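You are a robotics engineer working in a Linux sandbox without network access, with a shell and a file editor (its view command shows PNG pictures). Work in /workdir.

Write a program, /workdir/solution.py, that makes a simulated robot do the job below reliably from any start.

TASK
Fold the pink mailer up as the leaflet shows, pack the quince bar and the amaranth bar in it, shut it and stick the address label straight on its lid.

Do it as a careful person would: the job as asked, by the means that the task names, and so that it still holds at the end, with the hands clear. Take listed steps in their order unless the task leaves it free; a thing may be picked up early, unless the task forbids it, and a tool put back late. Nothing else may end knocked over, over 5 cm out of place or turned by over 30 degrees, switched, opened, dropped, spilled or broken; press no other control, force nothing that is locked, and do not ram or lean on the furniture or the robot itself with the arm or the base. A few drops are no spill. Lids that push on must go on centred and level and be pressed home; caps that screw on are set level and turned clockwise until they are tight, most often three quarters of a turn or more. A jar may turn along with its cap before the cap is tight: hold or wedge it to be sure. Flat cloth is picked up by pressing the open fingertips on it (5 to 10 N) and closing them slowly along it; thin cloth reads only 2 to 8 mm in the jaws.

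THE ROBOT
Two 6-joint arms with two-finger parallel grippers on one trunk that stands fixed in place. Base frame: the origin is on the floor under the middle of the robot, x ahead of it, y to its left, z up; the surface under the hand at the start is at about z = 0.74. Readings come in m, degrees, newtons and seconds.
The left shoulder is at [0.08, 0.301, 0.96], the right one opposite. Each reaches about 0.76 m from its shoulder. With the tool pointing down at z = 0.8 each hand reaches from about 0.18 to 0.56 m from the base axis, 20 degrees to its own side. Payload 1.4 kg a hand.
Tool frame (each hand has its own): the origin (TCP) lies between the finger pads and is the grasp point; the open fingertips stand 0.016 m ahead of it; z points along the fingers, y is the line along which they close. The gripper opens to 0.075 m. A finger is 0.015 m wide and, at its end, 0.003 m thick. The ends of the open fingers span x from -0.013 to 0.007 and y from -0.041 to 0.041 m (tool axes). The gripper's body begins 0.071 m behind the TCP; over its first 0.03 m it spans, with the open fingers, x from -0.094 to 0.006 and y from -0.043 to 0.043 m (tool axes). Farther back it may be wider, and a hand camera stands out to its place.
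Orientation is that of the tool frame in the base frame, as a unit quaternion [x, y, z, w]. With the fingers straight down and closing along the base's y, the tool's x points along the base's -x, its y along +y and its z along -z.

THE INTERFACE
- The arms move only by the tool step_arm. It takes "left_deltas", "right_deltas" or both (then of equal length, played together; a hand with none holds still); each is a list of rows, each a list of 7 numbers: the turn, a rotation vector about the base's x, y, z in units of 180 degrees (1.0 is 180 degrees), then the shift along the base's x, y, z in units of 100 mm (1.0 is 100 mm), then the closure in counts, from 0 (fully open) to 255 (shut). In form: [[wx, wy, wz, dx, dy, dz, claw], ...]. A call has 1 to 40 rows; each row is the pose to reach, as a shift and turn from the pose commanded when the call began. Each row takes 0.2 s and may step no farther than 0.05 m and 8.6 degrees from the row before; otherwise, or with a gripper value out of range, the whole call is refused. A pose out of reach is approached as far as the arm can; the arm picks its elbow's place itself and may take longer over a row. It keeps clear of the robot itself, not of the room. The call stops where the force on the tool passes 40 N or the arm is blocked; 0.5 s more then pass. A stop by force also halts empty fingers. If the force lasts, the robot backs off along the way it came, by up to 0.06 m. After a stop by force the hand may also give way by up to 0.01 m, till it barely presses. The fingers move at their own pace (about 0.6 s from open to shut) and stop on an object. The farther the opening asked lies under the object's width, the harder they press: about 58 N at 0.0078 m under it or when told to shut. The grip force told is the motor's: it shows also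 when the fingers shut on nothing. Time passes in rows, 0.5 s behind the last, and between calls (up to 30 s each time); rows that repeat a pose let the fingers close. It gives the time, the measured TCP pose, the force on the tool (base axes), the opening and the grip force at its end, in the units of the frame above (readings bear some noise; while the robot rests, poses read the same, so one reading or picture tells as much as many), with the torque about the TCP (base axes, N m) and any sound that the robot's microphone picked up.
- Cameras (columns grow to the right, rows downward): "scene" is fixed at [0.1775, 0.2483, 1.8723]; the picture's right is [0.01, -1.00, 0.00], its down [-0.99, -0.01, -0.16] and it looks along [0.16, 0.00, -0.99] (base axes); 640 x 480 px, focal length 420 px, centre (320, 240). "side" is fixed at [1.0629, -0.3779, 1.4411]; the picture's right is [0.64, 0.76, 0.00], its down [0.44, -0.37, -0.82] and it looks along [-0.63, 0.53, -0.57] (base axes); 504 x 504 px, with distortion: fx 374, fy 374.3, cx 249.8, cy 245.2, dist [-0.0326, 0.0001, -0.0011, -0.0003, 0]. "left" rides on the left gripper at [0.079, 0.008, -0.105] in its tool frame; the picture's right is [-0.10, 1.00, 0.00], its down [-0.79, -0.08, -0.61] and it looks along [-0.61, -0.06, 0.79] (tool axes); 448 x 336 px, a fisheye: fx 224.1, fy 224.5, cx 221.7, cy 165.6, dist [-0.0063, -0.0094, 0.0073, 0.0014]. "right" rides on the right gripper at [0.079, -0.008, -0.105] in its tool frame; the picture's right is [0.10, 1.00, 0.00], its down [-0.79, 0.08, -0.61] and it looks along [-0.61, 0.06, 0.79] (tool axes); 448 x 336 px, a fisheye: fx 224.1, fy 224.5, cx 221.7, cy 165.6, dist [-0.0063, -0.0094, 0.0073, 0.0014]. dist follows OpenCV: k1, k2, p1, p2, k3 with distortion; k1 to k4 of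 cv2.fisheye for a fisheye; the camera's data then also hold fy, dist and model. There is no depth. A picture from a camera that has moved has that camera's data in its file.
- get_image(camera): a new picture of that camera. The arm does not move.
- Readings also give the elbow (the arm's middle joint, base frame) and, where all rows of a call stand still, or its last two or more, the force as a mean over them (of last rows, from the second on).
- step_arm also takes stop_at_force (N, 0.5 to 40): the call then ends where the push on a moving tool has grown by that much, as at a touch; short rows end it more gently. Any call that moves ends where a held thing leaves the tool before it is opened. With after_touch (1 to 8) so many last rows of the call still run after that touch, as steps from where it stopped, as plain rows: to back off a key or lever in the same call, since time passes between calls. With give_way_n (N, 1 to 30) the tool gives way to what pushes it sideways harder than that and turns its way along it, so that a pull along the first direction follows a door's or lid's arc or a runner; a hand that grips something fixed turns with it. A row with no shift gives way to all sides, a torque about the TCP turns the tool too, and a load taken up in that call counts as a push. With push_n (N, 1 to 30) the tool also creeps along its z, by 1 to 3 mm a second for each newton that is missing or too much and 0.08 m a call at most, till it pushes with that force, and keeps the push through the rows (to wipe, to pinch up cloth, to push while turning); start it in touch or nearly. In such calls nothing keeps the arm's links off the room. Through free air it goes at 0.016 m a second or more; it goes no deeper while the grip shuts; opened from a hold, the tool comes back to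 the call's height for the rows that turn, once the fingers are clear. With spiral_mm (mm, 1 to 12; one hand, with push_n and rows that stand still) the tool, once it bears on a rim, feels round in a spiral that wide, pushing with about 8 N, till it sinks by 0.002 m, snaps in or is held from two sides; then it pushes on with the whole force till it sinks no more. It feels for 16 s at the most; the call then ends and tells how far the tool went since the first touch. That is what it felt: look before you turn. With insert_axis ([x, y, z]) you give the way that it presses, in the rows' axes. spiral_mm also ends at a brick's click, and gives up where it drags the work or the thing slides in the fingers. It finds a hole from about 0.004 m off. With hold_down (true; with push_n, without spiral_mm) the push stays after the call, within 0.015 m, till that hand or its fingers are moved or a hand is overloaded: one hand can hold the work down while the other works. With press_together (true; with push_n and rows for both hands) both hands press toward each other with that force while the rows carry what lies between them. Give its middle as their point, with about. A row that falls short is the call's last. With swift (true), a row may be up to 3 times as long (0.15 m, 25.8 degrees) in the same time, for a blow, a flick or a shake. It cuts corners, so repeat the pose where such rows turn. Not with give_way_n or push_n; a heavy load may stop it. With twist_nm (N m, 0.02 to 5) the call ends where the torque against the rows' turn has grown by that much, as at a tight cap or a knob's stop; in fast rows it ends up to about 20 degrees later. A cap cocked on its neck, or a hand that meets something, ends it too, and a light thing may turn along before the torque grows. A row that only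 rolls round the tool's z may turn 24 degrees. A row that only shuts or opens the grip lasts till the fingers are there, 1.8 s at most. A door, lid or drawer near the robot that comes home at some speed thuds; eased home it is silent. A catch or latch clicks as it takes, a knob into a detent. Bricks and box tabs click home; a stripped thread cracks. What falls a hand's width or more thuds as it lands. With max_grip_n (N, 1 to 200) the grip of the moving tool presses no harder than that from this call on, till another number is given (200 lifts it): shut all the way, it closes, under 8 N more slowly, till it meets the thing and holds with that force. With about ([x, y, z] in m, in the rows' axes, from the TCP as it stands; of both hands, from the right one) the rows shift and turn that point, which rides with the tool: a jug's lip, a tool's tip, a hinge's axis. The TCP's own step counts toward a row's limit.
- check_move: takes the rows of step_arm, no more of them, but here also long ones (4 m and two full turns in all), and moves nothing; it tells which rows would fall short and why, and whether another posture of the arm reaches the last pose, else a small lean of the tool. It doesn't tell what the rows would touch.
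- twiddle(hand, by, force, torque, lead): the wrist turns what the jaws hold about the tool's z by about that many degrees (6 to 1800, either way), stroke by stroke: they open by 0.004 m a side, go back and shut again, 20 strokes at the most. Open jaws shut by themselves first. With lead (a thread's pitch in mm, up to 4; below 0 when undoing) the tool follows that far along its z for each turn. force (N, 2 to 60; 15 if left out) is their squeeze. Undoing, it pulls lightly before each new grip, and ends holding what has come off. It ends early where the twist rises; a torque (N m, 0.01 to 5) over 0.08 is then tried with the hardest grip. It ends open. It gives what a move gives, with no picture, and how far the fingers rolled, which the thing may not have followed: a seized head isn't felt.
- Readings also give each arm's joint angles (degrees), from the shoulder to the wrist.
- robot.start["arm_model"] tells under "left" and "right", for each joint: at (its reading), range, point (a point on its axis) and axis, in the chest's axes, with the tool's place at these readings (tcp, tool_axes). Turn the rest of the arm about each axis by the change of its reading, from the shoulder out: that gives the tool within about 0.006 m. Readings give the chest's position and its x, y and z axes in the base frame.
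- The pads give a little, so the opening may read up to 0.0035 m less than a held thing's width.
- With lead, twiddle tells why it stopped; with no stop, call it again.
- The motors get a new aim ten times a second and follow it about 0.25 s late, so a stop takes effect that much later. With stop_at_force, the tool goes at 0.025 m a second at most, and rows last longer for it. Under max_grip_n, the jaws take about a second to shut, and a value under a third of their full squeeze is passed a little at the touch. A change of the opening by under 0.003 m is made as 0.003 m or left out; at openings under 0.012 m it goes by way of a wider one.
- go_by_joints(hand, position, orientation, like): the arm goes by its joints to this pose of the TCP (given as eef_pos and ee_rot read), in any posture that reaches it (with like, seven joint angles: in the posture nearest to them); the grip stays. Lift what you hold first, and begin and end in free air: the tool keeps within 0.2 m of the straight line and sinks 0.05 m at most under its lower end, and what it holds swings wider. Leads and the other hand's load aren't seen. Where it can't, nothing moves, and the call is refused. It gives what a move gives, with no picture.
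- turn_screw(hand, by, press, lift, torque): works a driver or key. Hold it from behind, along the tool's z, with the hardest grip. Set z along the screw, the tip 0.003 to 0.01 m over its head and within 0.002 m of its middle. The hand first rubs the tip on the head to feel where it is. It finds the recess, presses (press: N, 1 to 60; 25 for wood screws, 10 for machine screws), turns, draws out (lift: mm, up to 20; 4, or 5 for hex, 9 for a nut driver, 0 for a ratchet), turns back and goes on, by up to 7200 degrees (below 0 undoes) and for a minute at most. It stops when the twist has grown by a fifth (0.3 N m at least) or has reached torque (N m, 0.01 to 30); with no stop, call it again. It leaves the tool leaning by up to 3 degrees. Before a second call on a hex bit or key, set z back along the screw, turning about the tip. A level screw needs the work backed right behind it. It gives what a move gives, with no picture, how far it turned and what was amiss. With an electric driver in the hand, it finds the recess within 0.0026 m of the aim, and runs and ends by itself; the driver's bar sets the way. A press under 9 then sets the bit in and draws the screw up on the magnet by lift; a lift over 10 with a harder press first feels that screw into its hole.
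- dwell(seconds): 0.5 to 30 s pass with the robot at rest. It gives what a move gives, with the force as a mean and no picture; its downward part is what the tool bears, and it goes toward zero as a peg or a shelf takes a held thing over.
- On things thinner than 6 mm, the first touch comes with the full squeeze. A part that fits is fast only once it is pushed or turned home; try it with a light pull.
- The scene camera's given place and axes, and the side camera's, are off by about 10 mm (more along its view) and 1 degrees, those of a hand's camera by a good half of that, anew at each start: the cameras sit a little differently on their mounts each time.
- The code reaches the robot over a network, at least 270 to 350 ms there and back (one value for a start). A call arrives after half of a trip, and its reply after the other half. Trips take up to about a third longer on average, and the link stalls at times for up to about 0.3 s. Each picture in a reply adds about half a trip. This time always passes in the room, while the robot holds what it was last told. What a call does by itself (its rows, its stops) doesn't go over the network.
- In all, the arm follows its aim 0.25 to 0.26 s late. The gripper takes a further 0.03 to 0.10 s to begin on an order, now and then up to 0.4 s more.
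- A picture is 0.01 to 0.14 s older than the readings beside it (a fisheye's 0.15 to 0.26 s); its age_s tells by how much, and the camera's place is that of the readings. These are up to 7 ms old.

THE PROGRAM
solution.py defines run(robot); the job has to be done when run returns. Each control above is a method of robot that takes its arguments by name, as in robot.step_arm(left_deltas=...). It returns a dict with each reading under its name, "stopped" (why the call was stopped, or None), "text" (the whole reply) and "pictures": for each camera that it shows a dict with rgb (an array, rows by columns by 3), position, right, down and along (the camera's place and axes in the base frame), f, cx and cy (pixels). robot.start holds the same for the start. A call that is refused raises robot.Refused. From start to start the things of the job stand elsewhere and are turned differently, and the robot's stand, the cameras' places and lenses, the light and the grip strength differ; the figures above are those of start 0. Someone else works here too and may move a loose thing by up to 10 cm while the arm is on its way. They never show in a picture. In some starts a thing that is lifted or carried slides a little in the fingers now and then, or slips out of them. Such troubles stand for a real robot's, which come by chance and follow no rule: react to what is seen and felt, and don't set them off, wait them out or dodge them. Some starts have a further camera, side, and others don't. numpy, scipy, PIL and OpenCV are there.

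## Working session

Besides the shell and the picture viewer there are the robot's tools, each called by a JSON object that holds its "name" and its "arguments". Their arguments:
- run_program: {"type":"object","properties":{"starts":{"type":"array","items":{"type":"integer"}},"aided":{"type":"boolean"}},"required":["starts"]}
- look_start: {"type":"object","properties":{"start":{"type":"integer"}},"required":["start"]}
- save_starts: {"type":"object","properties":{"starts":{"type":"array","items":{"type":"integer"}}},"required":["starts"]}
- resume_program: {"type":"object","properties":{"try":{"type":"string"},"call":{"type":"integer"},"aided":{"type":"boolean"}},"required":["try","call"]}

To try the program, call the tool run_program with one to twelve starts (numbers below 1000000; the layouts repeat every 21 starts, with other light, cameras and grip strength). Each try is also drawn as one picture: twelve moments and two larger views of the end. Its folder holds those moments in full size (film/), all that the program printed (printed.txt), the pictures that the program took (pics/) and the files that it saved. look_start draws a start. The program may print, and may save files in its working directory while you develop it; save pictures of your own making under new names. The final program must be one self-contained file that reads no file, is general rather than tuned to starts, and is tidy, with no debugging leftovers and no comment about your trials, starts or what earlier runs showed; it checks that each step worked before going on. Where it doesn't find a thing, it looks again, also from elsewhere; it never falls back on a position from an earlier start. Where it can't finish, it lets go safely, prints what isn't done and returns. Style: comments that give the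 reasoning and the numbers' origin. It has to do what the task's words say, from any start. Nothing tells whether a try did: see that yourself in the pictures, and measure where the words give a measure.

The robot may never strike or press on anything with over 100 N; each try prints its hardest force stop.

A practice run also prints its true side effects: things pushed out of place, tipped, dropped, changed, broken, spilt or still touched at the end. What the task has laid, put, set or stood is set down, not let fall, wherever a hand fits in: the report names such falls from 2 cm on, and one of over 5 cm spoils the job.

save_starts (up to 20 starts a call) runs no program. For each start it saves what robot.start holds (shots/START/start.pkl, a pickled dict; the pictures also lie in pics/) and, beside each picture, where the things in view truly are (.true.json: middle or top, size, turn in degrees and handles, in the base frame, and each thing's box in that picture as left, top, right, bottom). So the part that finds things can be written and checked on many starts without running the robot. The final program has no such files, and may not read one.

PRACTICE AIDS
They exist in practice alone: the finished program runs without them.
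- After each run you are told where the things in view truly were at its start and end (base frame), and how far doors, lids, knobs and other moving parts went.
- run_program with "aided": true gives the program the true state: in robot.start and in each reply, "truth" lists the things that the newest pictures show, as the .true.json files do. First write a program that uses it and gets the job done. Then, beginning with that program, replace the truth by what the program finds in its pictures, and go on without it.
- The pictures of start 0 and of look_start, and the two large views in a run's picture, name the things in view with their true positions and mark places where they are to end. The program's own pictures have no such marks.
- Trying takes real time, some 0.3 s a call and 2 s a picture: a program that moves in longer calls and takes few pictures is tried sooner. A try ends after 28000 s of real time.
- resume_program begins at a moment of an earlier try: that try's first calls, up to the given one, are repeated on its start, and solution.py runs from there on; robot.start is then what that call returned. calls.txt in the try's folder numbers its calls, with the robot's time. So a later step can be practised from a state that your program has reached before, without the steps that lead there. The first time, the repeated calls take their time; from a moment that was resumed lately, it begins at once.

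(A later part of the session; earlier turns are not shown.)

```bash
cd /workdir && cat src/e_job.py; cat dev.py wrapper.py cl.sh lg.sh
```

```text
# ----------------------------------------------------------------------------------------- the job

# The mailer's stations (x, y, yaw). At each, the hands reach the flaps in hand from both sides within
# their joints' ranges, and stay off the robot's chest and the label feeder on the right.
FOR_WALLS = (0.385, 0.08, 0)
FOR_SIDES = (0.385, 0.105, -90)
FOR_PACKING = (0.41, 0.08, -38)
FOR_LID = (0.4, 0.07, -81)

# The blank turns about the middle of its smallest enclosing circle (radius 245 mm). It is slid by two
# fingertips that press on it, at spots well inside its outline.
HUB = np.array([0, 0.045, 0])
SPOTS = np.vstack([block(span(-66, 66, 23), span(-92, 200, 23)), block((-140, -115, 115, 140), (-30, 0, 30))])

# Left of y = 0.385 the bars are clear of the turning blank and of the hands that fold it. Their places
# there begin at both ends of the reach, so that the first bar leaves room for the second.
ASIDE = 0.385
BAR_PLACES = [(x / 100, y) for x in (53, 40, 54, 38, 51, 42, 36, 34, 32, 49, 44, 46) for y in (0.47, 0.45, 0.43, 0.5)]
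LID_TOP = 71.5


class Bench(Arms):
    """Finds the things, and keeps track of the mailer."""

    def __init__(self, robot):
        super().__init__(robot)
        self.box = {}
        self.table = self.label = None

    def at(self, x, y, z=0):
        """A point of the mailer's frame (mm, z from the table) in the base frame."""
        origin, axes = box_pose(self.box)
        return origin + axes @ (x, y, z) / 1000

    def on_box(self, point):
        origin, axes = box_pose(self.box)
        return (point - origin) @ axes * 1000

    def along(self, x, y, z=0):
        return box_pose(self.box)[1] @ (x, y, z)

    def to(self, x, y, z, axes=None, gap=None, push=None):
        return Aim(self.at(x, y, z), axes, gap, push)

    def tilted(self, azimuth, tilt, camera, side=1):
        """lean() in the mailer's frame; side = -1 gives the mirror image."""
        if side < 0:
            azimuth, camera = 180 - azimuth, 180 - camera
        return lean(self.box['yaw'] + azimuth, tilt, self.box['yaw'] + camera)

    def inside_table(self, point):
        return cv2.pointPolygonTest(self.table, (point[0] * 1000, point[1] * 1000), True) / 1000

    def off_feeder(self, tip, axes):
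        """Whether a hand at this pose keeps 15 mm from the label and its feeder (144 x 120 mm in all)."""
        origin, turn = standing(*self.label[:3])
        x, y, z = ((np.vstack([BULK, ZERO]) @ axes.T + tip - origin) @ turn).T
        return not np.any((abs(x - 0.032) < 0.087) & (abs(y) < 0.075) & (z < FEEDER_TOP - TABLE + 0.015))

    def on_table(self, station):
        """The station, moved out if need be: the front wall, 52 mm off its middle, gets pressed down."""
        edge = 0.5 - self.inside_table((0.5, station[1]))
        return max(station[0], edge + 0.062), *station[1:]

    def place(self):
        return np.array([self.box[key] for key in PLACE])

    def off_station(self, station):
        x, y, yaw = self.place() - station
        return np.hypot(x, y) > 0.012 or abs(wrap(yaw)) > 5

    def search(self, what, find, least, hands):
        """Looks for a thing with the scene camera, and then with the hands from several places."""
        self.park()
        found = find(self.picture('scene'))
        for hand, turn in itertools.product(hands, (0, -35, 35)):
            if found.score > least:
                break
            # From 0.26 m up, the fisheye sees all that this hand can reach; the lid stands 0.23 m high.
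            axes = lean(turn, 15, turn + 180)
            self.go(hand, *self.swing(hand, Aim(shoulder(hand) + 0.33 * toward(turn) + 0.04 * Z, axes)), speed=0.2)
            found = find(self.picture(hand))
            self.park()
        if found.score <= least:
            raise Trouble(f'{what} is not to be found')
        return found

    def look(self, guesses=None, cameras=('scene',)):
        """Fits the mailer's place anew, and the folds in `guesses`, each from the best of its angles."""
        guesses = guesses or {}
        pictures = [self.picture(camera) for camera in cameras]
        for picture in pictures:
            picture.mind_table(self.table)

        def misfit(state):
            return np.mean([picture.misfit(state) for picture in pictures])

        def fit(state):
            states = ({**state, 'base': 0, **dict(zip(guesses, angles))}
                      for angles in itertools.product(*guesses.values()))
            state = min(states, key=misfit)
            # A fold that the outline hardly shows can run astray; the guess then stands.
            fitted, placed = (fit_mailer(pictures, state, free) for free in (PLACE + tuple(guesses), PLACE))
            return fitted if misfit(fitted) < misfit(placed) + 0.005 else placed

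        state = fit(fit(self.box))          # the second round picks its guesses at the right place
        if misfit(state) > 0.1:             # it has been pushed, or someone has moved it
            found = pictures[0].find_mailer(self.box, 0.15, 45)
            state = min(state, fit({**self.box, **dict(zip(PLACE, found))}), key=misfit)
        self.box = state

    def look_again(self):
        """With the hands at the mailer, makes sure that nobody has moved it while they came."""
        before = self.place()
        self.look()
        if self.off_station(before):
            raise Trouble('the mailer has been moved')
        self.box.update(zip(PLACE, before))

    def view_poses(self, hand, count, seed):
        """Varied poses, like those of the work, from which this hand's camera sees the blank's middle."""
        random, poses = np.random.default_rng(seed), []
        for _ in range(4000):
            middle = self.at(*random.uniform((-50, -10), (50, 90)))
            out = heading(hand, middle)
            roll = np.linspace(-90, 90, count)[len(poses)]
            axes = lean(out + random.uniform(-100, 100), random.uniform(5, 48), out + 180 + roll)
            # The fingertips then lie in the picture's middle, and the blank's middle 20 degrees above.
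            sight = axes @ (-0.31, 0, 0.95)
            tip = middle - sight * random.uniform(0.24, 0.3) + axes @ (-0.078, 0, 0.121)
            if sight[2] < -0.65 and tip[2] > FEEDER_TOP + 0.035 and tip[0] < 0.55 and self.reachable(hand, tip, axes):
                poses.append(Aim(tip, axes, OPEN))
                if len(poses) == count:
                    break
        return poses

    def calibrate(self, count):
        """Adds `count` views of the flat blank from each hand to the calibration."""
        self.park()
        before = self.picture('scene')
        views = [self.calibration.view('scene', before, self.box)]
        for hand in HANDS:
            for aim in self.view_poses(hand, count, len(self.calibration.views)):
                self.go(hand, *self.swing(hand, aim), STILL, speed=0.2)
                views.append(self.calibration.view(hand, self.picture(hand), self.box))
            self.go(hand, self.shifted(hand, 0.03 * Z), speed=0.2)
            self.park()
        views = [view for view in views if view]
        if any(sum(view.camera == hand for view in views) < 3 for hand in HANDS):
            raise Trouble('the hands do not see the blank clearly')
        after = self.picture('scene')
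        first, last = (picture.find_mailer(self.box, 0.15, 15) for picture in (before, after))
        if np.hypot(first.x - last.x, first.y - last.y) > 0.005 or abs(wrap(first.yaw - last.yaw)) > 1.5:
            raise Trouble('the blank was moved while the hands were viewing it')
        self.box = self.calibration.add(views, self.box)
        after.pose = self.calibration.camera_pose(after, self.calibration.errors['scene'])
        self.table = after.find_table()

    def back_off(self):
        """From wherever a step broke off: lets go, draws the fingers straight back and parks."""
        paths = {hand: [RELAX, Aim(gap=min(self.width(hand) + 12, OPEN)), STILL] for hand in HANDS}
        self.move(paths, max_grip_n=200)
        for hand in HANDS:
            way = [self.aim[hand]]
            while way[-1].tip[2] < TABLE + 0.14:
                way.append(self.raised(hand, way[-1], 0.008 * Z - 0.008 * way[-1].axes[:, 2] * (len(way) < 6)))
            outward = -0.1 * SIGN[hand] * Y * (SIGN[hand] * way[-1].tip[1] > -0.25)
            self.go(hand, *way, self.raised(hand, way[-1], outward))
        self.park()
        for hand in HANDS:
            self.settle(hand)


class Job(Bench):
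    """The steps. Each begins with the hands parked and a fresh look, so that it can be tried again."""

    def __init__(self, robot):
        super().__init__(robot)
        self.packed = []
        self.lid_offset = 0

    def attempt(self, name, step, tries=4):
        """Runs a step, backing off and starting it over after any trouble; tells whether it got done."""
        for _ in range(tries):
            try:
                step()
                return True
            except Trouble as trouble:
                print(f'Trouble while trying to {name}: {trouble}')
            for _ in range(3):
                try:
                    self.back_off()
                    break
                except Trouble as trouble:
                    print(f'Trouble while backing off: {trouble}')
        return False

    # ------------------------------------------------------------------------------- getting ready

    def survey(self):
        found = self.search('the blank', lambda picture: picture.find_mailer(
            {'x': 0.45, 'y': 0, 'yaw': 0}, 0.35, 180), 0.5, HANDS)
        self.box = dict(zip(PLACE, found))
        self.calibrate(5)
        self.find_label()

    def find_label(self):
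        self.label = self.search(
            'the label', lambda picture: picture.find_label((0.45, -0.3, 0), 0.35, 180), 0.78, [RIGHT])

    def find_bar(self, name):
        return self.search(f'the {name}', lambda picture: picture.find_bar(name, (0.45, 0.25), 0.45), 0.5, [LEFT])

    def bar_grip(self, bar, for_packing):
        """Tool axes that take a bar across its width, as upright as the reach allows, or None.

        Only a lean of 12 degrees along the bar fits between the mailer's walls.
        """
        tip = np.array([bar.x, bar.y, TABLE + 0.006])
        leans = [(0, 12)] if for_packing else itertools.product((0, 7, -7), (12, 22, 0, 32, -12, 42, -22))
        ends = sorted((bar.yaw, bar.yaw + 180), key=lambda end: abs(wrap(end - heading(LEFT, tip))))
        for (across, tilt), end in itertools.product(leans, ends):
            axes = rotation(toward(end) * across) @ lean(end, tilt, end + 180)
            if all(self.reachable(LEFT, tip + Z * up, axes, 6) for up in (0, 0.08)):
                return axes
        return None

    def rake_in(self, bar):
        """Draws a bar that lies beyond the grip's reach 8 cm nearer, with the shut fingers behind it."""
        out = heading(LEFT, np.array(bar[:2]))
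        behind = np.array([bar.x, bar.y, TABLE + 0.01]) + 0.062 * toward(out)
        axes = next((axes for axes in (lean(out, tilt, out + 180) for tilt in range(20, 60, 5))
                     if self.reachable(LEFT, behind + 0.04 * Z, axes, 3)), None)
        if axes is None:
            raise Trouble('a bar lies out of reach')
        self.go(LEFT, *self.swing(LEFT, Aim(behind + 0.04 * Z, axes, 0)), speed=0.2)
        self.go(LEFT, Aim(behind), Aim(behind - 0.11 * toward(out)), Aim(behind - 0.09 * toward(out) + 0.08 * Z),
                speed=0.06)

    def take_bar(self, name, bar, for_packing):
        """Grips a bar; gives the bar's yaw as the hand's camera saw it just before."""
        for _ in range(4):
            axes = self.bar_grip(bar, for_packing)
            if axes is None:
                raise Trouble(f'the {name} lies where the hand cannot take it')
            tip = np.array([bar.x, bar.y, TABLE + 0.006])
            self.go(LEFT, *self.swing(LEFT, Aim(tip + 0.08 * Z, axes, OPEN)), STILL, speed=0.2)
            seen = self.picture(LEFT).find_bar(name, bar, 0.14)
            if seen.score < 0.4:
                raise Trouble(f'the {name} is no longer where it was')
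            turn = wrap(2 * (seen.yaw - bar.yaw)) / 2
            settled = np.hypot(seen.x - bar.x, seen.y - bar.y) < 0.015 and abs(turn) < 6
            bar = seen
            if settled:
                break
        tip = np.array([bar.x, bar.y, TABLE + max(0.006, lowest(axes, OPEN) + 0.003)])
        self.go(LEFT, Aim(tip + 0.03 * Z, rotation(Z * turn) @ axes), Aim(tip), speed=0.07)
        self.go(LEFT, SHUT, STILL, STILL, STILL, max_grip_n=18)
        if not 41 < self.width(LEFT) < 50:
            raise Trouble(f'the jaws have not closed on the {name}')
        return bar

    def free_place(self, bar, held, others):
        """Where the hand that holds this bar at the aim `held` can lay it aside, and take it again."""
        for yaw, (x, y), end in itertools.product((0, 20, -20), BAR_PLACES, (0, 180)):
            there = Aim(np.array([x, y, held.tip[2]]), rotation(Z * (yaw + end - bar.yaw)) @ held.axes)
            roll = joints(LEFT, *there[:2])[5] - joints(LEFT, *held[:2])[5]
            if (self.inside_table((x, y)) > 0.028 and abs(roll) < 130 and self.reachable(LEFT, *there[:2], 6)
                    and all(np.hypot(x - other.x, y - other.y) > 0.108 for other in others)
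                    and self.lies_aside(Found(x + 0.01, y - 0.015, yaw, 1), ASIDE)):
                return there
        raise Trouble('there is no free place for a bar')

    def lies_aside(self, bar, limit):
        nearest = bar.y - np.abs(cos_sin(bar.yaw)) @ (0.023, 0.043)
        return nearest > limit and self.bar_grip(bar, True) is not None

    def set_aside(self, name, limit=ASIDE):
        """Leaves a bar left of y = limit, and so that it can be taken for packing."""
        for _ in range(5):
            bar = self.find_bar(name)
            if self.lies_aside(bar, limit):
                return bar
            if self.bar_grip(bar, False) is None:
                self.rake_in(bar)
                continue
            others = [self.find_bar(other) for other in BARS if other != name and other not in self.packed]
            bar = self.take_bar(name, bar, False)
            place, axes = self.free_place(bar, self.aim[LEFT], others)[:2]
            # 32 mm clears the other bar, and is no height to fall from.
            self.go(LEFT, self.shifted(LEFT, 0.032 * Z), speed=0.06)
            self.go(LEFT, *self.swing(LEFT, Aim(place + 0.032 * Z, axes)), Aim(place + 0.008 * Z), speed=0.12)
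            self.go(LEFT, Aim(place), Aim(gap=66), STILL, Aim(place + 0.08 * Z), speed=0.06, max_grip_n=200)
        raise Trouble(f'the {name} does not stay where it is put')

    def clear_table(self):
        for name in sorted(BARS, key=lambda name: -self.find_bar(name).y):
            self.set_aside(name)

    @cache
    def poking(self, hand, x, y):
        """The most upright tool axes for fingertips on the table at this place, or None."""
        point = np.array([x, y, TABLE])
        # The camera may have to dodge the feeder or the chest.
        for roll in (0, 25, -25, 50, -50) if self.inside_table(point) > 0.022 else ():
            axes = self.leaning(hand, point + 0.02 * Z, lean(0, 0, heading(hand, point) + 180 + roll))
            if axes is not None and axes[2, 2] < -0.91 and self.off_feeder(point, axes):
                return axes
        return None

    def blank_way(self, station):
        """The blank's places on its way: it turns only near the station, clear of feeder, bars and robot."""
        first = np.array([*self.at(*HUB * 1000)[:2], self.box['yaw']])
        turn = wrap(station[2] - first[2])
        last = np.array([*compose(standing(*station), (HUB, np.eye(3)))[0][:2], first[2] + turn])
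        corners = [first, last + (0.015, -0.01, -turn), last + (0.015, -0.01, 0), last]
        if abs(turn) < 15:
            del corners[1:3]
        hubs = [hub for a, b in zip(corners, corners[1:])
                for hub in np.linspace(a, b, int(max(abs(b - a) / (0.012, 0.012, 4))) + 2)[1:]]
        return [(*(hub[:2] - (rotation(Z * hub[2]) @ HUB)[:2]), hub[2]) for hub in [first, *hubs]]

    def plan_stroke(self, way):
        """Each hand's aims on the blank, from the pair of spots that gets farthest along the way."""
        tips = np.array([SPOTS @ axes.T + origin for origin, axes in (standing(*place) for place in way)])
        cells = np.round(tips[..., :2] / 0.02) * 0.02
        axes = {hand: [[self.poking(hand, *cell) for cell in row] for row in cells] for hand in HANDS}
        left, right = (np.array([[0 if a is None else -a[2, 2] for a in row] for row in axes[hand]]) for hand in HANDS)
        upright = left[:, :, None] * right[:, None, :]
        # Side by side, the hands need 0.19 m. Of equal pairs, the wider and more upright one is best.
        width = tips[:, :, None, 1] - tips[:, None, :, 1]
        possible = np.cumprod((upright > 0) & (width > 0.19), axis=0)
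        pair = np.unravel_index((possible * (upright + 0.3 * np.minimum(width, 0.26))).sum(0).argmax(), width.shape[1:])
        count = possible[:, pair[0], pair[1]].sum()
        if count < 2:
            raise Trouble('the hands cannot reach the blank')
        return {hand: [Aim(tips[k, spot] + Z * (CARD / 1000 + lowest(axes[hand][k][spot])), axes[hand][k][spot], 0)
                       for k in range(count)] for hand, spot in zip(HANDS, pair)}

    def bring_blank(self):
        """Slides and turns the flat blank to its first station, and calibrates there more finely."""
        station = self.on_table(FOR_WALLS)
        for _ in range(10):
            self.look()
            if not self.off_station(station):
                return self.calibrate(8)
            way = self.blank_way(station)
            aims = self.plan_stroke(way)
            self.move({hand: self.swing(hand, self.raised(hand, first, 0.1 * Z)) + [Aim(first.tip + 0.01 * Z, first.axes)]
                       for hand, (first, *_) in aims.items()}, speed=0.2)
            self.look_again()
            self.move({hand: [aims[hand][0], Aim(push=-10 * Z), STILL] for hand in HANDS}, speed=0.015)
            strokes = {}
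            for hand, stroke in aims.items():
                # The stroke keeps the height at which the card was felt. The card lags some 20 mm behind.
                felt, last = Z * (self.tip(hand) - stroke[0].tip), stroke[-1]
                onward = (last.tip - stroke[-5:][0].tip) * (1, 1, 0)
                onward *= 0.019 / max(np.linalg.norm(onward), 0.012)
                strokes[hand] = [Aim(aim.tip + felt, aim.axes, push=-6 * Z) for aim in stroke] + [
                    Aim(last.tip + felt + onward), RELAX, Aim(last.tip + felt + onward + 0.006 * Z)]
            self.move(strokes, speed=0.065)
            self.move({hand: [self.raised(hand, self.aim[hand], 0.1 * Z)] for hand in HANDS}, speed=0.15)
            self.park()
            self.box.update(zip(PLACE, way[len(aims[LEFT]) - 1]))
        raise Trouble('the blank does not come to its station')

"""logging around main.py: dev.log, pictures, job states for resume"""
import sys, os, pickle, inspect, time, traceback, json, glob
import numpy as np, cv2, main as M
from main import *
CFG=json.load(open('/workdir/cfg.json'))
NAMES={'front wall':'front','back wall':'back','lid':'lid','tuck flap':'tuck'}
for h in HANDS: NAMES.update({f'{h} outer wall':f'{h} outer',f'{h} wall top':f'{h} top',f'{h} inner wall':f'{h} inner',f'{h} front ear':f'{h} front ear',f'{h} back ear':f'{h} back ear',f'{h} lid wing':f'{h} wing'})
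SHORT=lambda n: ''.join(w[0] for w in n.split()).upper() if ' ' in n else n
def where():
    return [(f.function,f.lineno) for f in inspect.stack(0) if f.filename.endswith('main.py') and f.function not in ('move','go','picture','wait','attempt','run','<lambda>','<listcomp>','<genexpr>')]
class Spy:
    def __init__(s,r):
        s.r=r; s.Refused=r.Refused; s.start=r.start; s.n=CFG.get('call',0); s.log=open('dev.log','w'); s.T={}; s.shown={}; s.t=r.start['time']; s.take(r.start); s.job=None
    def say(s,*a): print(*a,file=s.log,flush=True)
    def take(s,d):
        s.t=d.get('time',s.t)
        for t in d.get('truth') or []:
            n=t['name']
            if n=='pink mailer': s.T['box']=(round(t['centre'][0]*1000),round(t['centre'][1]*1000),round(t['yaw']))+((f"tilt{t['tilt']}",) if t.get('tilt') else ())
            elif n[12:] in NAMES: s.T[NAMES[n[12:]]]=round(t['now'])
            elif n in BARS or n=='address label': s.T[n.split()[0] if n in BARS else 'label']=tuple(round(c*1000) for c in t['centre'])+(round(t['yaw']),)+((f"tilt{t['tilt']}",) if t.get('tilt') else ())
    def changes(s):
        out=[]
        for k,v in s.T.items():
            o=s.shown.get(k)
            big=o is None or (abs(v-o)>2 if not isinstance(v,tuple) else len(v)!=len(o) or any(abs(a-b)>1 if not isinstance(a,str) else a!=b for a,b in zip(v,o)))
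            if big:
                if not(o is None and v==0): out.append(f'{SHORT(k)}={v}'.replace(' ',''))
                s.shown[k]=v
        return ' '.join(out)
    def __getattr__(s,name):
        def call(**kw):
            w=where(); tag='<'.join(f'{a}:{b}' if i==0 else a for i,(a,b) in enumerate(w[:2]))
            try: d=getattr(s.r,name)(**kw)
            except s.Refused as e: s.say('REFUSED',tag,e); raise
            s.n+=1; s.take(d); x=[]
            if name=='step_arm':
                for h in HANDS:
                    if h+'_deltas' in kw:
                        j=s.job; old=j.reply; j.reply=d; p=j.tip(h); j.reply=old
                        x.append(h[0].upper()+str(np.round(j.on_box(p) if j.box else p*1000).astype(int).tolist()).replace(' ','')+f"w{d[h+'_width']*1000:.0f}f{np.linalg.norm(d[h+'_wrist_force']):.0f}")
            elif name=='get_image': x.append(kw['camera'])
            if d.get('stopped'): x.append('STOP '+str(d['stopped']))
            if d.get('heard'): x.append('HEARD '+str(d['heard']))
            if 'out of reach' in d['text']: x.append('REACH')
            s.say(s.n,f'{s.t:.0f}s',tag,*x,s.changes())
            if name=='get_image' and CFG.get('keep',True): s.last=d['pictures'][kw['camera']]
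            return d
        return call
class Dev(Job):
    def look(s,guesses=None,*k):
        super().look(guesses,*k); r=s.robot; T=r.T
        if CFG.get('off') and k: s.box.update(zip('xy',s.at(*CFG['off'])))
        r.say('   look',{SHORT(k):round(v*1000) if k in 'xy' else round(v) for k,v in s.box.items() if k in PLACE or k in (guesses or {})},'true',T.get('box'),{SHORT(k):T.get(k) for k in guesses or {}})
    def calibrate(s,n):
        super().calibrate(n); r=s.robot
        r.say('   calibrated',[round(float(s.box[k]*m),1) for k,m in zip(PLACE,(1000,1000,1))],'true',r.T.get('box'),'views',len(s.calibration.views))
    def search(s,what,*a):
        f=super().search(what,*a); s.robot.say('   found',what,np.round(np.multiply(f,(1000,1000,1,100))).tolist()); return f
    def back_off(s):
        s.robot.say('   BACK OFF'); super().back_off()
    def attempt(s,name,step,tries=4):
        r=s.robot
        if s.skip and not name.startswith(s.skip): return True
        if s.until: return False
        s.skip=None
        st={k:v for k,v in s.__dict__.items() if k not in ('robot','reply','skip','until')}
        pickle.dump(st,open(f'state_{r.n}.pkl','wb')); r.say(f'== {name} (call {r.n})'); t=time.process_time()
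        def logged():
            try: step()
            except Trouble as e: r.say('   TROUBLE',e,where()[:1],traceback.extract_tb(e.__traceback__)[-1].lineno); raise
        ok=super().attempt(name,logged,CFG.get('tries',tries))
        s.until=bool(CFG.get('until')) and name.startswith(CFG['until'])
        return ok
def run(robot):
    spy=Spy(robot)
    def make(r):
        j=Dev(spy); spy.job=j; j.skip=CFG.get('step'); j.until=False
        if CFG.get('try'):
            j.__dict__.update(pickle.load(open(f"/workdir/runs/{CFG['try']}/state_{CFG['call']}.pkl",'rb')))
        j.box.update(CFG.get('box',{})); return j
    M.Job=make
    try:
        if CFG.get('exp'):
            import importlib, exp; importlib.reload(exp); getattr(exp,CFG['exp'])(make(spy))
        else: M.run(spy)
    except Exception: spy.say(traceback.format_exc()); raise
    finally: M.Job=Job
"""development wrapper"""
import sys, os, pickle, inspect, importlib, time, traceback
sys.path.insert(0,'/workdir')
import numpy as np, cv2
import main as M; importlib.reload(M)
import dev; importlib.reload(dev)
def run(robot): dev.run(robot)
#!/bin/sh
# compact log: cl.sh run start from [until]
./lg.sh $1 $2 "$3" 230 | sed "/${4:-ZZZZ}/,\$d" | grep -v "back_off\|settle" | sed "s/quince=([^)]*)//; s/amaranth=([^)]*)//; s/^[0-9]* [0-9]*s //; s/<[a-z_]*//; s/'//g; s/{x: /{/; s/ y: / /; s/yaw: //; s/^\([a-z_]*\):[0-9]*/\1/; s/  */ /g" | awk '{k=$1; if(k==p && k!="look"){$1=""}; p=k; printf "%s|", $0; if(k=="look"||k=="==")printf "\n"}'; echo
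#!/bin/sh
# lg.sh run start [from-pattern] [width]
f=$(ls -d /workdir/runs/$1_start$2)/dev.log
sed -n "/${3:-==}/,\$p" $f | grep -v "^[0-9]* [0-9]*s \(calibrate\|park\|search\|look\)[^=]*$" | cut -c1-${4:-190}
```

```bash
cd /workdir && cat src/f_fold.py
```

```text
    # ------------------------------------------------------------------ ways of touching the mailer

    def pad(self, x, y, z, axes, push=None):
        """With the jaws 60 mm apart, the lower finger's pad at (x, y) and its end z over the table.

        The pads grip card far better than the fingers' backs do, so a pad can lift a flap by its edge.
        """
        to_pad = -np.sign(axes[2, 1]) * axes[:, 1] * 0.03
        return Aim(self.at(x, y, z) + Z * (lowest(axes, 60) + to_pad[2]) - to_pad, axes, 60, push)

    def straddling(self, side, outward, back=30):
        """Tool axes with the jaws across a side wall, leaning back from the lid and out from the box."""
        return rotation(self.along(0, side) * outward) @ self.tilted(90, back, 270)

    def pin(self, hand, x, y, z=3):
        """Holds the mailer down with the shut fingertips: it is so light that it would slide or tip."""
        self.go(hand, self.to(x, y, z), Aim(push=-17 * Z), speed=0.03)

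    def against_wall(self, wall, x, radius, angles, force=4, axes=None, off=4.5):
        """Waypoints on the outside of the front or back wall as it turns through these angles."""
        out = 1 if wall == 'back' else -1
        return [self.to(x, out * (51.5 + radius * c + off * s), 1.5 + radius * s - off * c, axes,
                        push=self.along(0, -out * s, c) * force) for c, s in map(cos_sin, angles)]

    def overfold(self, hand, wall, x, radius):
        """Presses a wall on to about 150 degrees, where its ears meet the side flaps, and lets it set."""
        for angle, force in ((150, 8), (152, 12), (152, 16)):
            self.go(hand, *self.against_wall(wall, x, radius, [angle], force), speed=0.04)
            _, y, z = self.on_box(self.tip(hand))
            out = (y if wall == 'back' else -y) - 51.5
            if np.degrees(np.arctan2(z - 1.5, out) + np.arcsin(4.5 / np.hypot(out, z - 1.5))) > 151:
                break
        self.wait(7)

    def round_lid(self):
        """The left hand's way from its side to the open box, over the wing if the lid stands between."""
        axes = self.tilted(0, 12, 180)
        way = [self.to(-150, 110, 200, axes), self.to(-140, -25, 195, axes)]
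        return way if self.box['yaw'] > -65 else [self.to(-170, -30, 170, axes)]

    def pinch(self, hand, aim, thickness, push=ZERO):
        """Comes down over a wall with the jaws open and shuts them on it."""
        self.go(hand, aim, SHUT, STILL, Aim(push=push), speed=0.08)
        if abs(self.width(hand) - thickness) > 0.35 * thickness + 0.8:
            raise Trouble('the jaws have not closed on the wall')

    def carry(self, station):
        """Takes the open mailer by its front wall to a station, with a new grip where the wrist runs out."""
        station = self.on_table(station)
        for _ in range(5):
            if not self.off_station(station):
                return
            start = self.place()
            places = np.linspace(start, (*station[:2], start[2] + wrap(station[2] - start[2])), 16)
            options = []
            # The right hand has the first choice, as the standing lid is not in its way.
            for hand, tilt, camera in itertools.product((RIGHT, LEFT), (10, -10, 25, -25, 40), (0, 180)):
                # Leaning back by 3 degrees keeps the wrist off the tuck flap.
                held = (np.array([0.02 * SIGN[hand], -0.0515, 0.048]),
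                        rotation(3 * X) @ lean(90 + 90 * SIGN[hand], tilt, camera))
                way = list(itertools.takewhile(lambda pose: self.reachable(hand, *pose) and self.reachable(
                    hand, pose[0] + 0.07 * Z, pose[1], 4), (compose(standing(*place), held) for place in places)))
                options.append((len(way) / (1 if hand == RIGHT else 3), hand, way))
            _, hand, way = max(options, key=lambda option: option[0])
            if len(way) < 2:
                raise Trouble('the front wall is out of reach')
            (tip, axes), (last_tip, last_axes) = way[0], way[-1]
            entry = [Aim(tip + self.along(0.03 * SIGN[hand], -0.04, 0.06), axes, 44)]
            if hand == LEFT:
                entry = self.round_lid() + entry
            self.go(hand, *self.swing(hand, entry[0]), *entry[1:], Aim(tip - 0.035 * axes[:, 2]), speed=0.18)
            self.pinch(hand, Aim(tip), 2.5)
            self.go(hand, *(Aim(tip + 0.005 * Z, axes) for tip, axes in way), Aim(last_tip), speed=0.08)
            self.box.update(zip(PLACE, places[len(way) - 1]))
            self.go(hand, Aim(gap=36), STILL, Aim(last_tip - 0.035 * last_axes[:, 2]),
                    Aim(last_tip + self.along(0.03 * SIGN[hand], -0.04, 0.06)),
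                    *self.round_lid()[::-1] if hand == LEFT else [], speed=0.12)
            self.park()
            self.look()
        raise Trouble('the mailer does not come to its station')

    # ----------------------------------------------------------------- leaflet 2: front and back wall

    def start_folds(self):
        """Gets the front and the back wall off the table, so that a finger fits under them.

        Pushed end on by a pad, base and front wall rise as one strut about the back crease. With a
        finger under the raised front wall, pressing the base down again then breaks the front crease.
        """
        for _ in range(3):
            self.look({'base': (0, 17), 'front': (0, 22), 'back': (0, 17)})
            if self.box['front'] > 13 and self.box['back'] > 10:
                return
            pinning, pushing, inward = self.tilted(-75, 25, 180), self.tilted(90, 6, 180), self.along(0, 1)
            rest = CARD + lowest(pinning) * 1000
            self.move({LEFT: self.swing(LEFT, self.to(-25, 75, 100, pinning, 0)) + [self.to(-25, 75, rest + 8)],
                       RIGHT: self.swing(RIGHT, self.pad(-30, -130, 90, pushing)) + [self.pad(-30, -130, 6, pushing)]},
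                      speed=0.2)
            self.move({LEFT: [self.to(-25, 75, rest - 1), Aim(push=-17 * Z)],
                       RIGHT: [self.pad(-30, -130, 0, pushing), Aim(push=-9 * Z)]}, speed=0.012)
            # The front edge is 170 mm from the back crease; the pad is aimed 3 mm into it with 10 N.
            self.move({LEFT: [Aim(push=-17 * Z - 6 * inward)],
                       RIGHT: [self.pad(-30, -115.5, 0, pushing, 3 * inward - 9 * Z), Aim(push=10 * inward - 9 * Z),
                               Aim(push=10 * inward - 2 * Z), STILL]}, speed=0.03)
            # On the way up, the hand leans about the pad's normal to stay within the wrist's range.
            self.go(RIGHT, *(self.pad(-30, 51.5 - 167 * c, 167 * s, rotation(-18 * s * inward) @ pushing,
                                      10 * (inward * c - Z * s))
                             for c, s in map(cos_sin, (1, *range(4, 53, 4)))), speed=0.12)
            self.wait(2)
            self.move({LEFT: [Aim(push=-17 * Z)], RIGHT: [RELAX, self.shifted(RIGHT, -0.035 * inward)]}, speed=0.08)
            self.go(RIGHT, self.to(30, -132, 70), self.to(30, -130, 18, self.tilted(86, 40, 180), 0),
                    self.to(30, -88, 18))
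            self.go(LEFT, RELAX, self.shifted(LEFT, 0.08 * Z), self.to(45, 12, 85, self.tilted(-70, 25, 180)))
            self.pin(LEFT, 45, 12)
            self.go(RIGHT, *self.against_wall('front', 30, 50, span(25, 48)), speed=0.08)
            self.go(RIGHT, *self.against_wall('front', 30, 50, span(48, 20), 0), self.to(30, -128, 20),
                    self.to(30, -135, 110), speed=0.12)
            self.go(LEFT, RELAX, self.to(30, 30, 110), self.to(10, 150, 160), speed=0.15)
            self.park()
        raise Trouble('the walls do not come off the table')

    def raise_back(self):
        """Works a finger under the lid's far end and in toward the back crease, and folds that over."""
        for _ in range(3):
            self.look({'base': (0, 17), 'front': (22,), 'back': (17, 45, 80)})
            if self.box['back'] > 62:
                return
            self.move({RIGHT: self.swing(RIGHT, self.to(-40, -110, 135, self.tilted(80, 47, 170), 0))
                       + [self.to(-40, -62, 95), self.to(-40, -36, 14)],
                       LEFT: self.swing(LEFT, self.to(0, 320, 140, self.tilted(-55, 62, 205), 0))
                       + [self.to(0, 300, 28, self.tilted(-68, 66, 195))]}, speed=0.18)
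            self.pin(RIGHT, -40, -32, 5)
            self.go(LEFT, self.to(0, 250, 28), *(
                self.against_wall('back', 0, radius, [angle], 200 / radius)[0]
                for angle, radius in ((20, 205), (28, 195), (40, 160), (52, 135), (58, 95), (64, 52))))
            # The hand rears up as the lid comes over, to keep its body off the card.
            steeper = self.tilted(-76, 55, 192)
            self.go(LEFT, *self.against_wall('back', 0, 52, span(68, 85)),
                    *self.against_wall('back', 0, 52, [92], axes=steeper),
                    *self.against_wall('back', 0, 52, [100, *span(108, 135)], axes=self.tilted(-85, 42, 190)),
                    speed=0.08)
            self.overfold(LEFT, 'back', 0, 52)
            self.go(LEFT, *self.against_wall('back', 0, 52, span(135, 100), 0),
                    *self.against_wall('back', 0, 52, [80], 0, steeper), self.to(10, 130, 45), self.to(10, 160, 80))
            self.move({LEFT: [self.to(-20, 230, 150)],
                       RIGHT: [RELAX, self.to(-40, -45, 50), self.to(-20, -130, 120)]}, speed=0.15)
            self.park()
        raise Trouble('the back wall does not stand')

    def raise_front(self):
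        for _ in range(3):
            self.look({'front': (22, 50, 80), 'back': (80,)})
            if self.box['front'] > 62:
                return
            # The left hand comes over the standing lid to hold the base next to the back wall.
            over = [self.to(-80, 140, 255, self.tilted(-35, 30, 160), 0), self.to(-45, 5, 255),
                    self.to(-28, 0, 130, self.tilted(-40, 6, 180))]
            self.move({LEFT: self.swing(LEFT, over[0]) + over[1:] + [self.to(-28, 22, 14)],
                       RIGHT: self.swing(RIGHT, self.to(40, -130, 100, self.tilted(88, 41, 175), 0))
                       + [self.to(40, -127, 14)]}, speed=0.16)
            self.pin(LEFT, -28, 24)
            self.go(RIGHT, self.to(35, -100, 14), *self.against_wall('front', 35, 48, span(25, 133)), speed=0.08)
            self.overfold(RIGHT, 'front', 35, 48)
            self.go(RIGHT, *self.against_wall('front', 35, 48, span(133, 70), 0), self.to(35, -110, 50),
                    self.to(35, -130, 120))
            self.go(LEFT, RELAX, self.to(-28, 10, 100), over[2], over[1]._replace(axes=over[0].axes), over[0],
                    speed=0.15)
            self.park()
        raise Trouble('the front wall does not stand')

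    # -------------------------------------------------------------------------------- leaflet 3: ears

    def turn_in_ears(self, hand):
        """Folds this hand's two ears over and lets them set, while the other hand pins the base."""
        side, other = SIGN[hand], OTHER[hand]

        def against_ear(wall, angle, off=4.5, force=3):
            # Past 100 degrees, the ear's push leans its wall out again, to about 63 degrees.
            lean_out = self.box[wall] + (63 - self.box[wall]) * np.clip(angle / 40 - 2.5, 0, 1)
            ear = f'{hand} {wall} ear'
            origin, axes = panel_poses({**self.box, ear: angle, wall: lean_out})[ear]
            azimuth = 180 - 30 * np.clip(angle / 110, 0, 1)
            return Aim(origin + axes @ (side * 121, 72 if wall == 'back' else -72, -off) / 1000,
                       self.tilted(azimuth, 48, azimuth + 90, side), push=axes[:, 2] * force)

        def backed(aim, distance):
            return Aim(aim.tip - distance * aim.axes[:, 2], aim.axes)

        self.move({other: self.swing(other, self.to(-55 * side, -50, 130, self.straddling(-side, 8, 20), 0))
                   + [self.to(-38 * side, -14, 14)],
                   hand: self.swing(hand, self.to(170 * side, -92, 100, self.tilted(180, 48, 270, side), 0))},
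                  speed=0.2)
        self.pin(other, -36 * side, -12)
        for wall, farthest in (('front', 140), ('back', 154)):
            start, end = against_ear(wall, 0, 30, 0), against_ear(wall, 60, 10, 0)
            if wall == 'back':
                self.go(hand, self.to(190 * side, -20, 60), self.to(180 * side, 92, 60, start.axes), speed=0.15)
            self.go(hand, backed(start, 0.04), start, speed=0.15)
            self.go(hand, *(against_ear(wall, angle) for angle in span(0, farthest, 12)), speed=0.08)
            self.wait(5)
            self.go(hand, *(against_ear(wall, angle, force=0) for angle in span(farthest, 80, 15)),
                    Aim(end.tip), Aim(backed(end, 0.05).tip))
            self.box.update({f'{hand} {wall} ear': 88, wall: 68})

    def square_back(self, hand):
        """Sets the back wall upright again: leaning over 8 degrees, its ear blocks the side wall."""
        side = SIGN[hand]
        high, flat = self.tilted(180, 48, 270, side), self.tilted(180, 60, 270, side)
        # The finger comes in low, under the wing.
        self.go(hand, self.to(185 * side, 40, 75, high, 0), self.to(165 * side, 84, 40, flat),
                self.to(130 * side, 84, 26), self.to(78 * side, 84, 25), speed=0.15)
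        self.go(hand, *self.against_wall('back', 78 * side, 28, (65, 80, 94)), speed=0.05)
        self.go(hand, self.to(78 * side, 72, 25, push=ZERO), self.to(130 * side, 76, 26), self.to(165 * side, 84, 40),
                self.to(185 * side, 40, 85, high), speed=0.15)
        self.box['back'] = 86

    def square_front(self, hand):
        side = SIGN[hand]
        self.go(hand, self.to(185 * side, -20, 75), self.to(150 * side, -85, 60, self.tilted(176, 48, 268, side)),
                self.to(80 * side, -85, 38), speed=0.15)
        self.go(hand, *self.against_wall('front', 80 * side, 40, (70, 80, 94), 3, off=10), speed=0.05)
        self.go(hand, *self.against_wall('front', 80 * side, 40, [70], 0, off=10), self.to(80 * side, -85, 38),
                self.to(170 * side, -85, 75), speed=0.15)
        self.box['front'] = 86

    def fold_ears(self):
        self.look({'front': (78,), 'back': (78,)})
        self.carry(FOR_SIDES)
        self.turn_in_ears(RIGHT)
        self.go(LEFT, RELAX, self.to(-55, -50, 130), speed=0.15)
        self.turn_in_ears(LEFT)
        self.square_back(LEFT)
        self.square_front(LEFT)
        self.move({LEFT: [self.to(-190, -70, 130)],
                   RIGHT: [RELAX, self.to(55, -50, 130), self.to(190, -50, 140)]}, speed=0.15)
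        self.park()

    # ------------------------------------------------------------------- leaflet 4 and 5: side walls

    def lift_side_flap(self, hand):
        """Breaks the flap's creases with a pad on its edge, so that its end stays off the table."""
        side, other = SIGN[hand], OTHER[hand]
        axes = self.straddling(side, 6, 15)

        def edge(x, z, inward=0, down=0):
            return self.pad(side * x, -30, z, axes, self.along(-side * inward, 0, -down))

        # Pushed end on with 6 N, the 68 mm inner wall rises about the double crease at x = 160.
        holding = self.aim[other].push
        self.go(hand, *self.swing(hand, edge(240, 90)), edge(240, 6), speed=0.2)
        self.go(hand, edge(240, 0), edge(240, 0, 0, 5), speed=0.012)
        self.move({hand: [edge(228, 0, 3, 5), edge(228, 0, 6, 5), edge(228, 0, 6, 2), STILL],
                   other: [Aim(push=holding + self.along(3 * side, 0))]}, speed=0.03)
        arc = ((3, 6), (10, 6), (17, 5), (25, 4), (35, 4), (45, 3), (55, 3), (64, 3))
        self.go(hand, *(edge(*(68 * np.array(cos_sin(angle)) + (160, 0)), *force * np.array(cos_sin(angle)))
                        for angle, force in arc), speed=0.05)
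        self.wait(4)
        self.move({hand: [edge(238, 55)], other: [Aim(push=holding)]})
        # The pad then gets under the raised end and pushes on, which breaks the crease at the base too.
        self.go(hand, edge(240, 5), speed=0.15)
        self.go(hand, *(edge(x, z, 2) for x, z in (
            (222, 5), (212, 13), (200, 29), (188, 48), (160, 72), (130, 90), (95, 100))), speed=0.06)
        self.wait(3)
        self.go(hand, edge(140, 90), edge(215, 80), edge(225, 125), speed=0.12)

    def roll_side(self, hand):
        """The outer finger stands the wall up, and the inner one rolls the inner wall over the ears."""
        side = SIGN[hand]

        def inner_finger(x, z, outward, gap, inward=0, down=0):
            c, s = cos_sin(outward)
            return self.to(side * (x + gap / 2 * c), -14, z - gap / 2 * s, self.straddling(side, outward), gap,
                           self.along(-side * inward, 0, -down))

        def on_inner_wall(angle, radius, outward, gap):
            c, s = cos_sin(angle)           # over the horizontal, about the wall's top at (86, 69)
            return inner_finger(86 - radius * c + 3 * s, 69 + radius * s + 3 * c, outward, gap, 4 * s, 4 * c)

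        self.go(hand, inner_finger(228, 120, 36, 0), inner_finger(220, 54, 36, 0), inner_finger(185, 48, 48, 0),
                speed=0.12)
        self.go(hand, *(inner_finger(*step, 1) for step in (
            (165, 52, 48, 0), (150, 64, 48, 15), (132, 76, 48, 35), (110, 82, 50, 50), (85, 84, 50, 50))), speed=0.06)
        self.go(hand, inner_finger(62, 84, 50, 52, 3, 1), on_inner_wall(20, 42, 45, 68), speed=0.06)
        for steps in (((0, 42, 32, 58), (-15, 42, 24, 52), (-30, 42, 15, 46)), ((-45, 42, 8, 38), (-58, 44, 0, 32))):
            self.go(hand, *(on_inner_wall(*step) for step in steps), speed=0.06)

    def seat_side(self, hand):
        """Squeezes the double wall flat and drags its tab down into the slot; tells whether it clicked."""
        side = SIGN[hand]
        self.heard = ''
        self.go(hand, self.to(77 * side, -8, 30, self.straddling(side, 0), 34, ZERO), self.to(77 * side, -8, 16),
                speed=0.05)
        for grip in (12, 18):
            # A hard squeeze low down takes the tab over the floor; three plies of card read 8.5 mm.
            self.go(hand, self.to(84 * side, -8, 17, gap=0), STILL, STILL, speed=0.03, max_grip_n=200)
            if not 6 < self.width(hand) < 12:
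                break
            self.go(hand, Aim(gap=22), STILL, self.to(83 * side, -8, 28), speed=0.03)
            self.go(hand, self.to(84 * side, -8, 28, gap=0), STILL, STILL, STILL, max_grip_n=grip)
            self.go(hand, self.to(84 * side, -8, 20, push=-12 * Z), STILL, speed=0.008)
            self.go(hand, self.to(84 * side, -8, 22, gap=22, push=ZERO), speed=0.05, max_grip_n=200)
            if 'click' in self.heard:
                break
        self.go(hand, Aim(gap=28, push=ZERO), self.to(85 * side, -40, 90), max_grip_n=200)
        if 'click' not in self.heard:
            return False
        # The tab clicks 8 degrees short of square; a press on the wall's top takes it all the way down.
        self.go(hand, self.to(84 * side, -6, 84, gap=0), STILL)
        self.go(hand, self.to(83 * side, -4, 72), Aim(push=-13 * Z), STILL, RELAX, self.to(85 * side, -10, 92), speed=0.03)
        return True

    def fold_side(self, hand):
        side, other = SIGN[hand], OTHER[hand]
        self.look({f'{hand} outer': (0, 30, 60), f'{hand} top': (0, 40), f'{hand} inner': (0, 40)})
        self.carry(FOR_SIDES)
        # A fingertip on the base would not withstand the side pushes; a pinch of the front wall does.
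        self.go(other, *self.swing(other, self.to(-60 * side, -62, 125, self.tilted(0, 46, 180, side), 44)),
                self.to(-38 * side, -54, 85), speed=0.2)
        self.pinch(other, self.to(-38 * side, -52, 50), 2.5, -12 * Z)
        for attempt in range(4):
            if attempt:
                self.go(hand, self.to(190 * side, -30, 115), speed=0.12)
                self.square_back(hand)
                self.go(hand, self.to(215 * side, 0, 115), speed=0.12)
            if attempt % 2 == 0:
                self.lift_side_flap(hand)
            self.roll_side(hand)
            if self.seat_side(hand):
                break
        else:
            raise Trouble(f'the tab of the {hand} wall does not click home')
        self.box.update({f'{hand} {name}': 90 for name in ('outer', 'top', 'inner', 'front ear', 'back ear')},
                        front=89, back=89)
        self.go(hand, self.to(130 * side, -40, 130), self.to(190 * side, -35, 140, self.straddling(side, 15, 15)),
                speed=0.15)
        self.go(other, RELAX, Aim(gap=36), STILL, self.to(-38 * side, -54, 85), self.to(-90 * side, -62, 125),
                self.to(-180 * side, -50, 140, self.tilted(0, 20, 180, side)), speed=0.15)
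        self.park()
```

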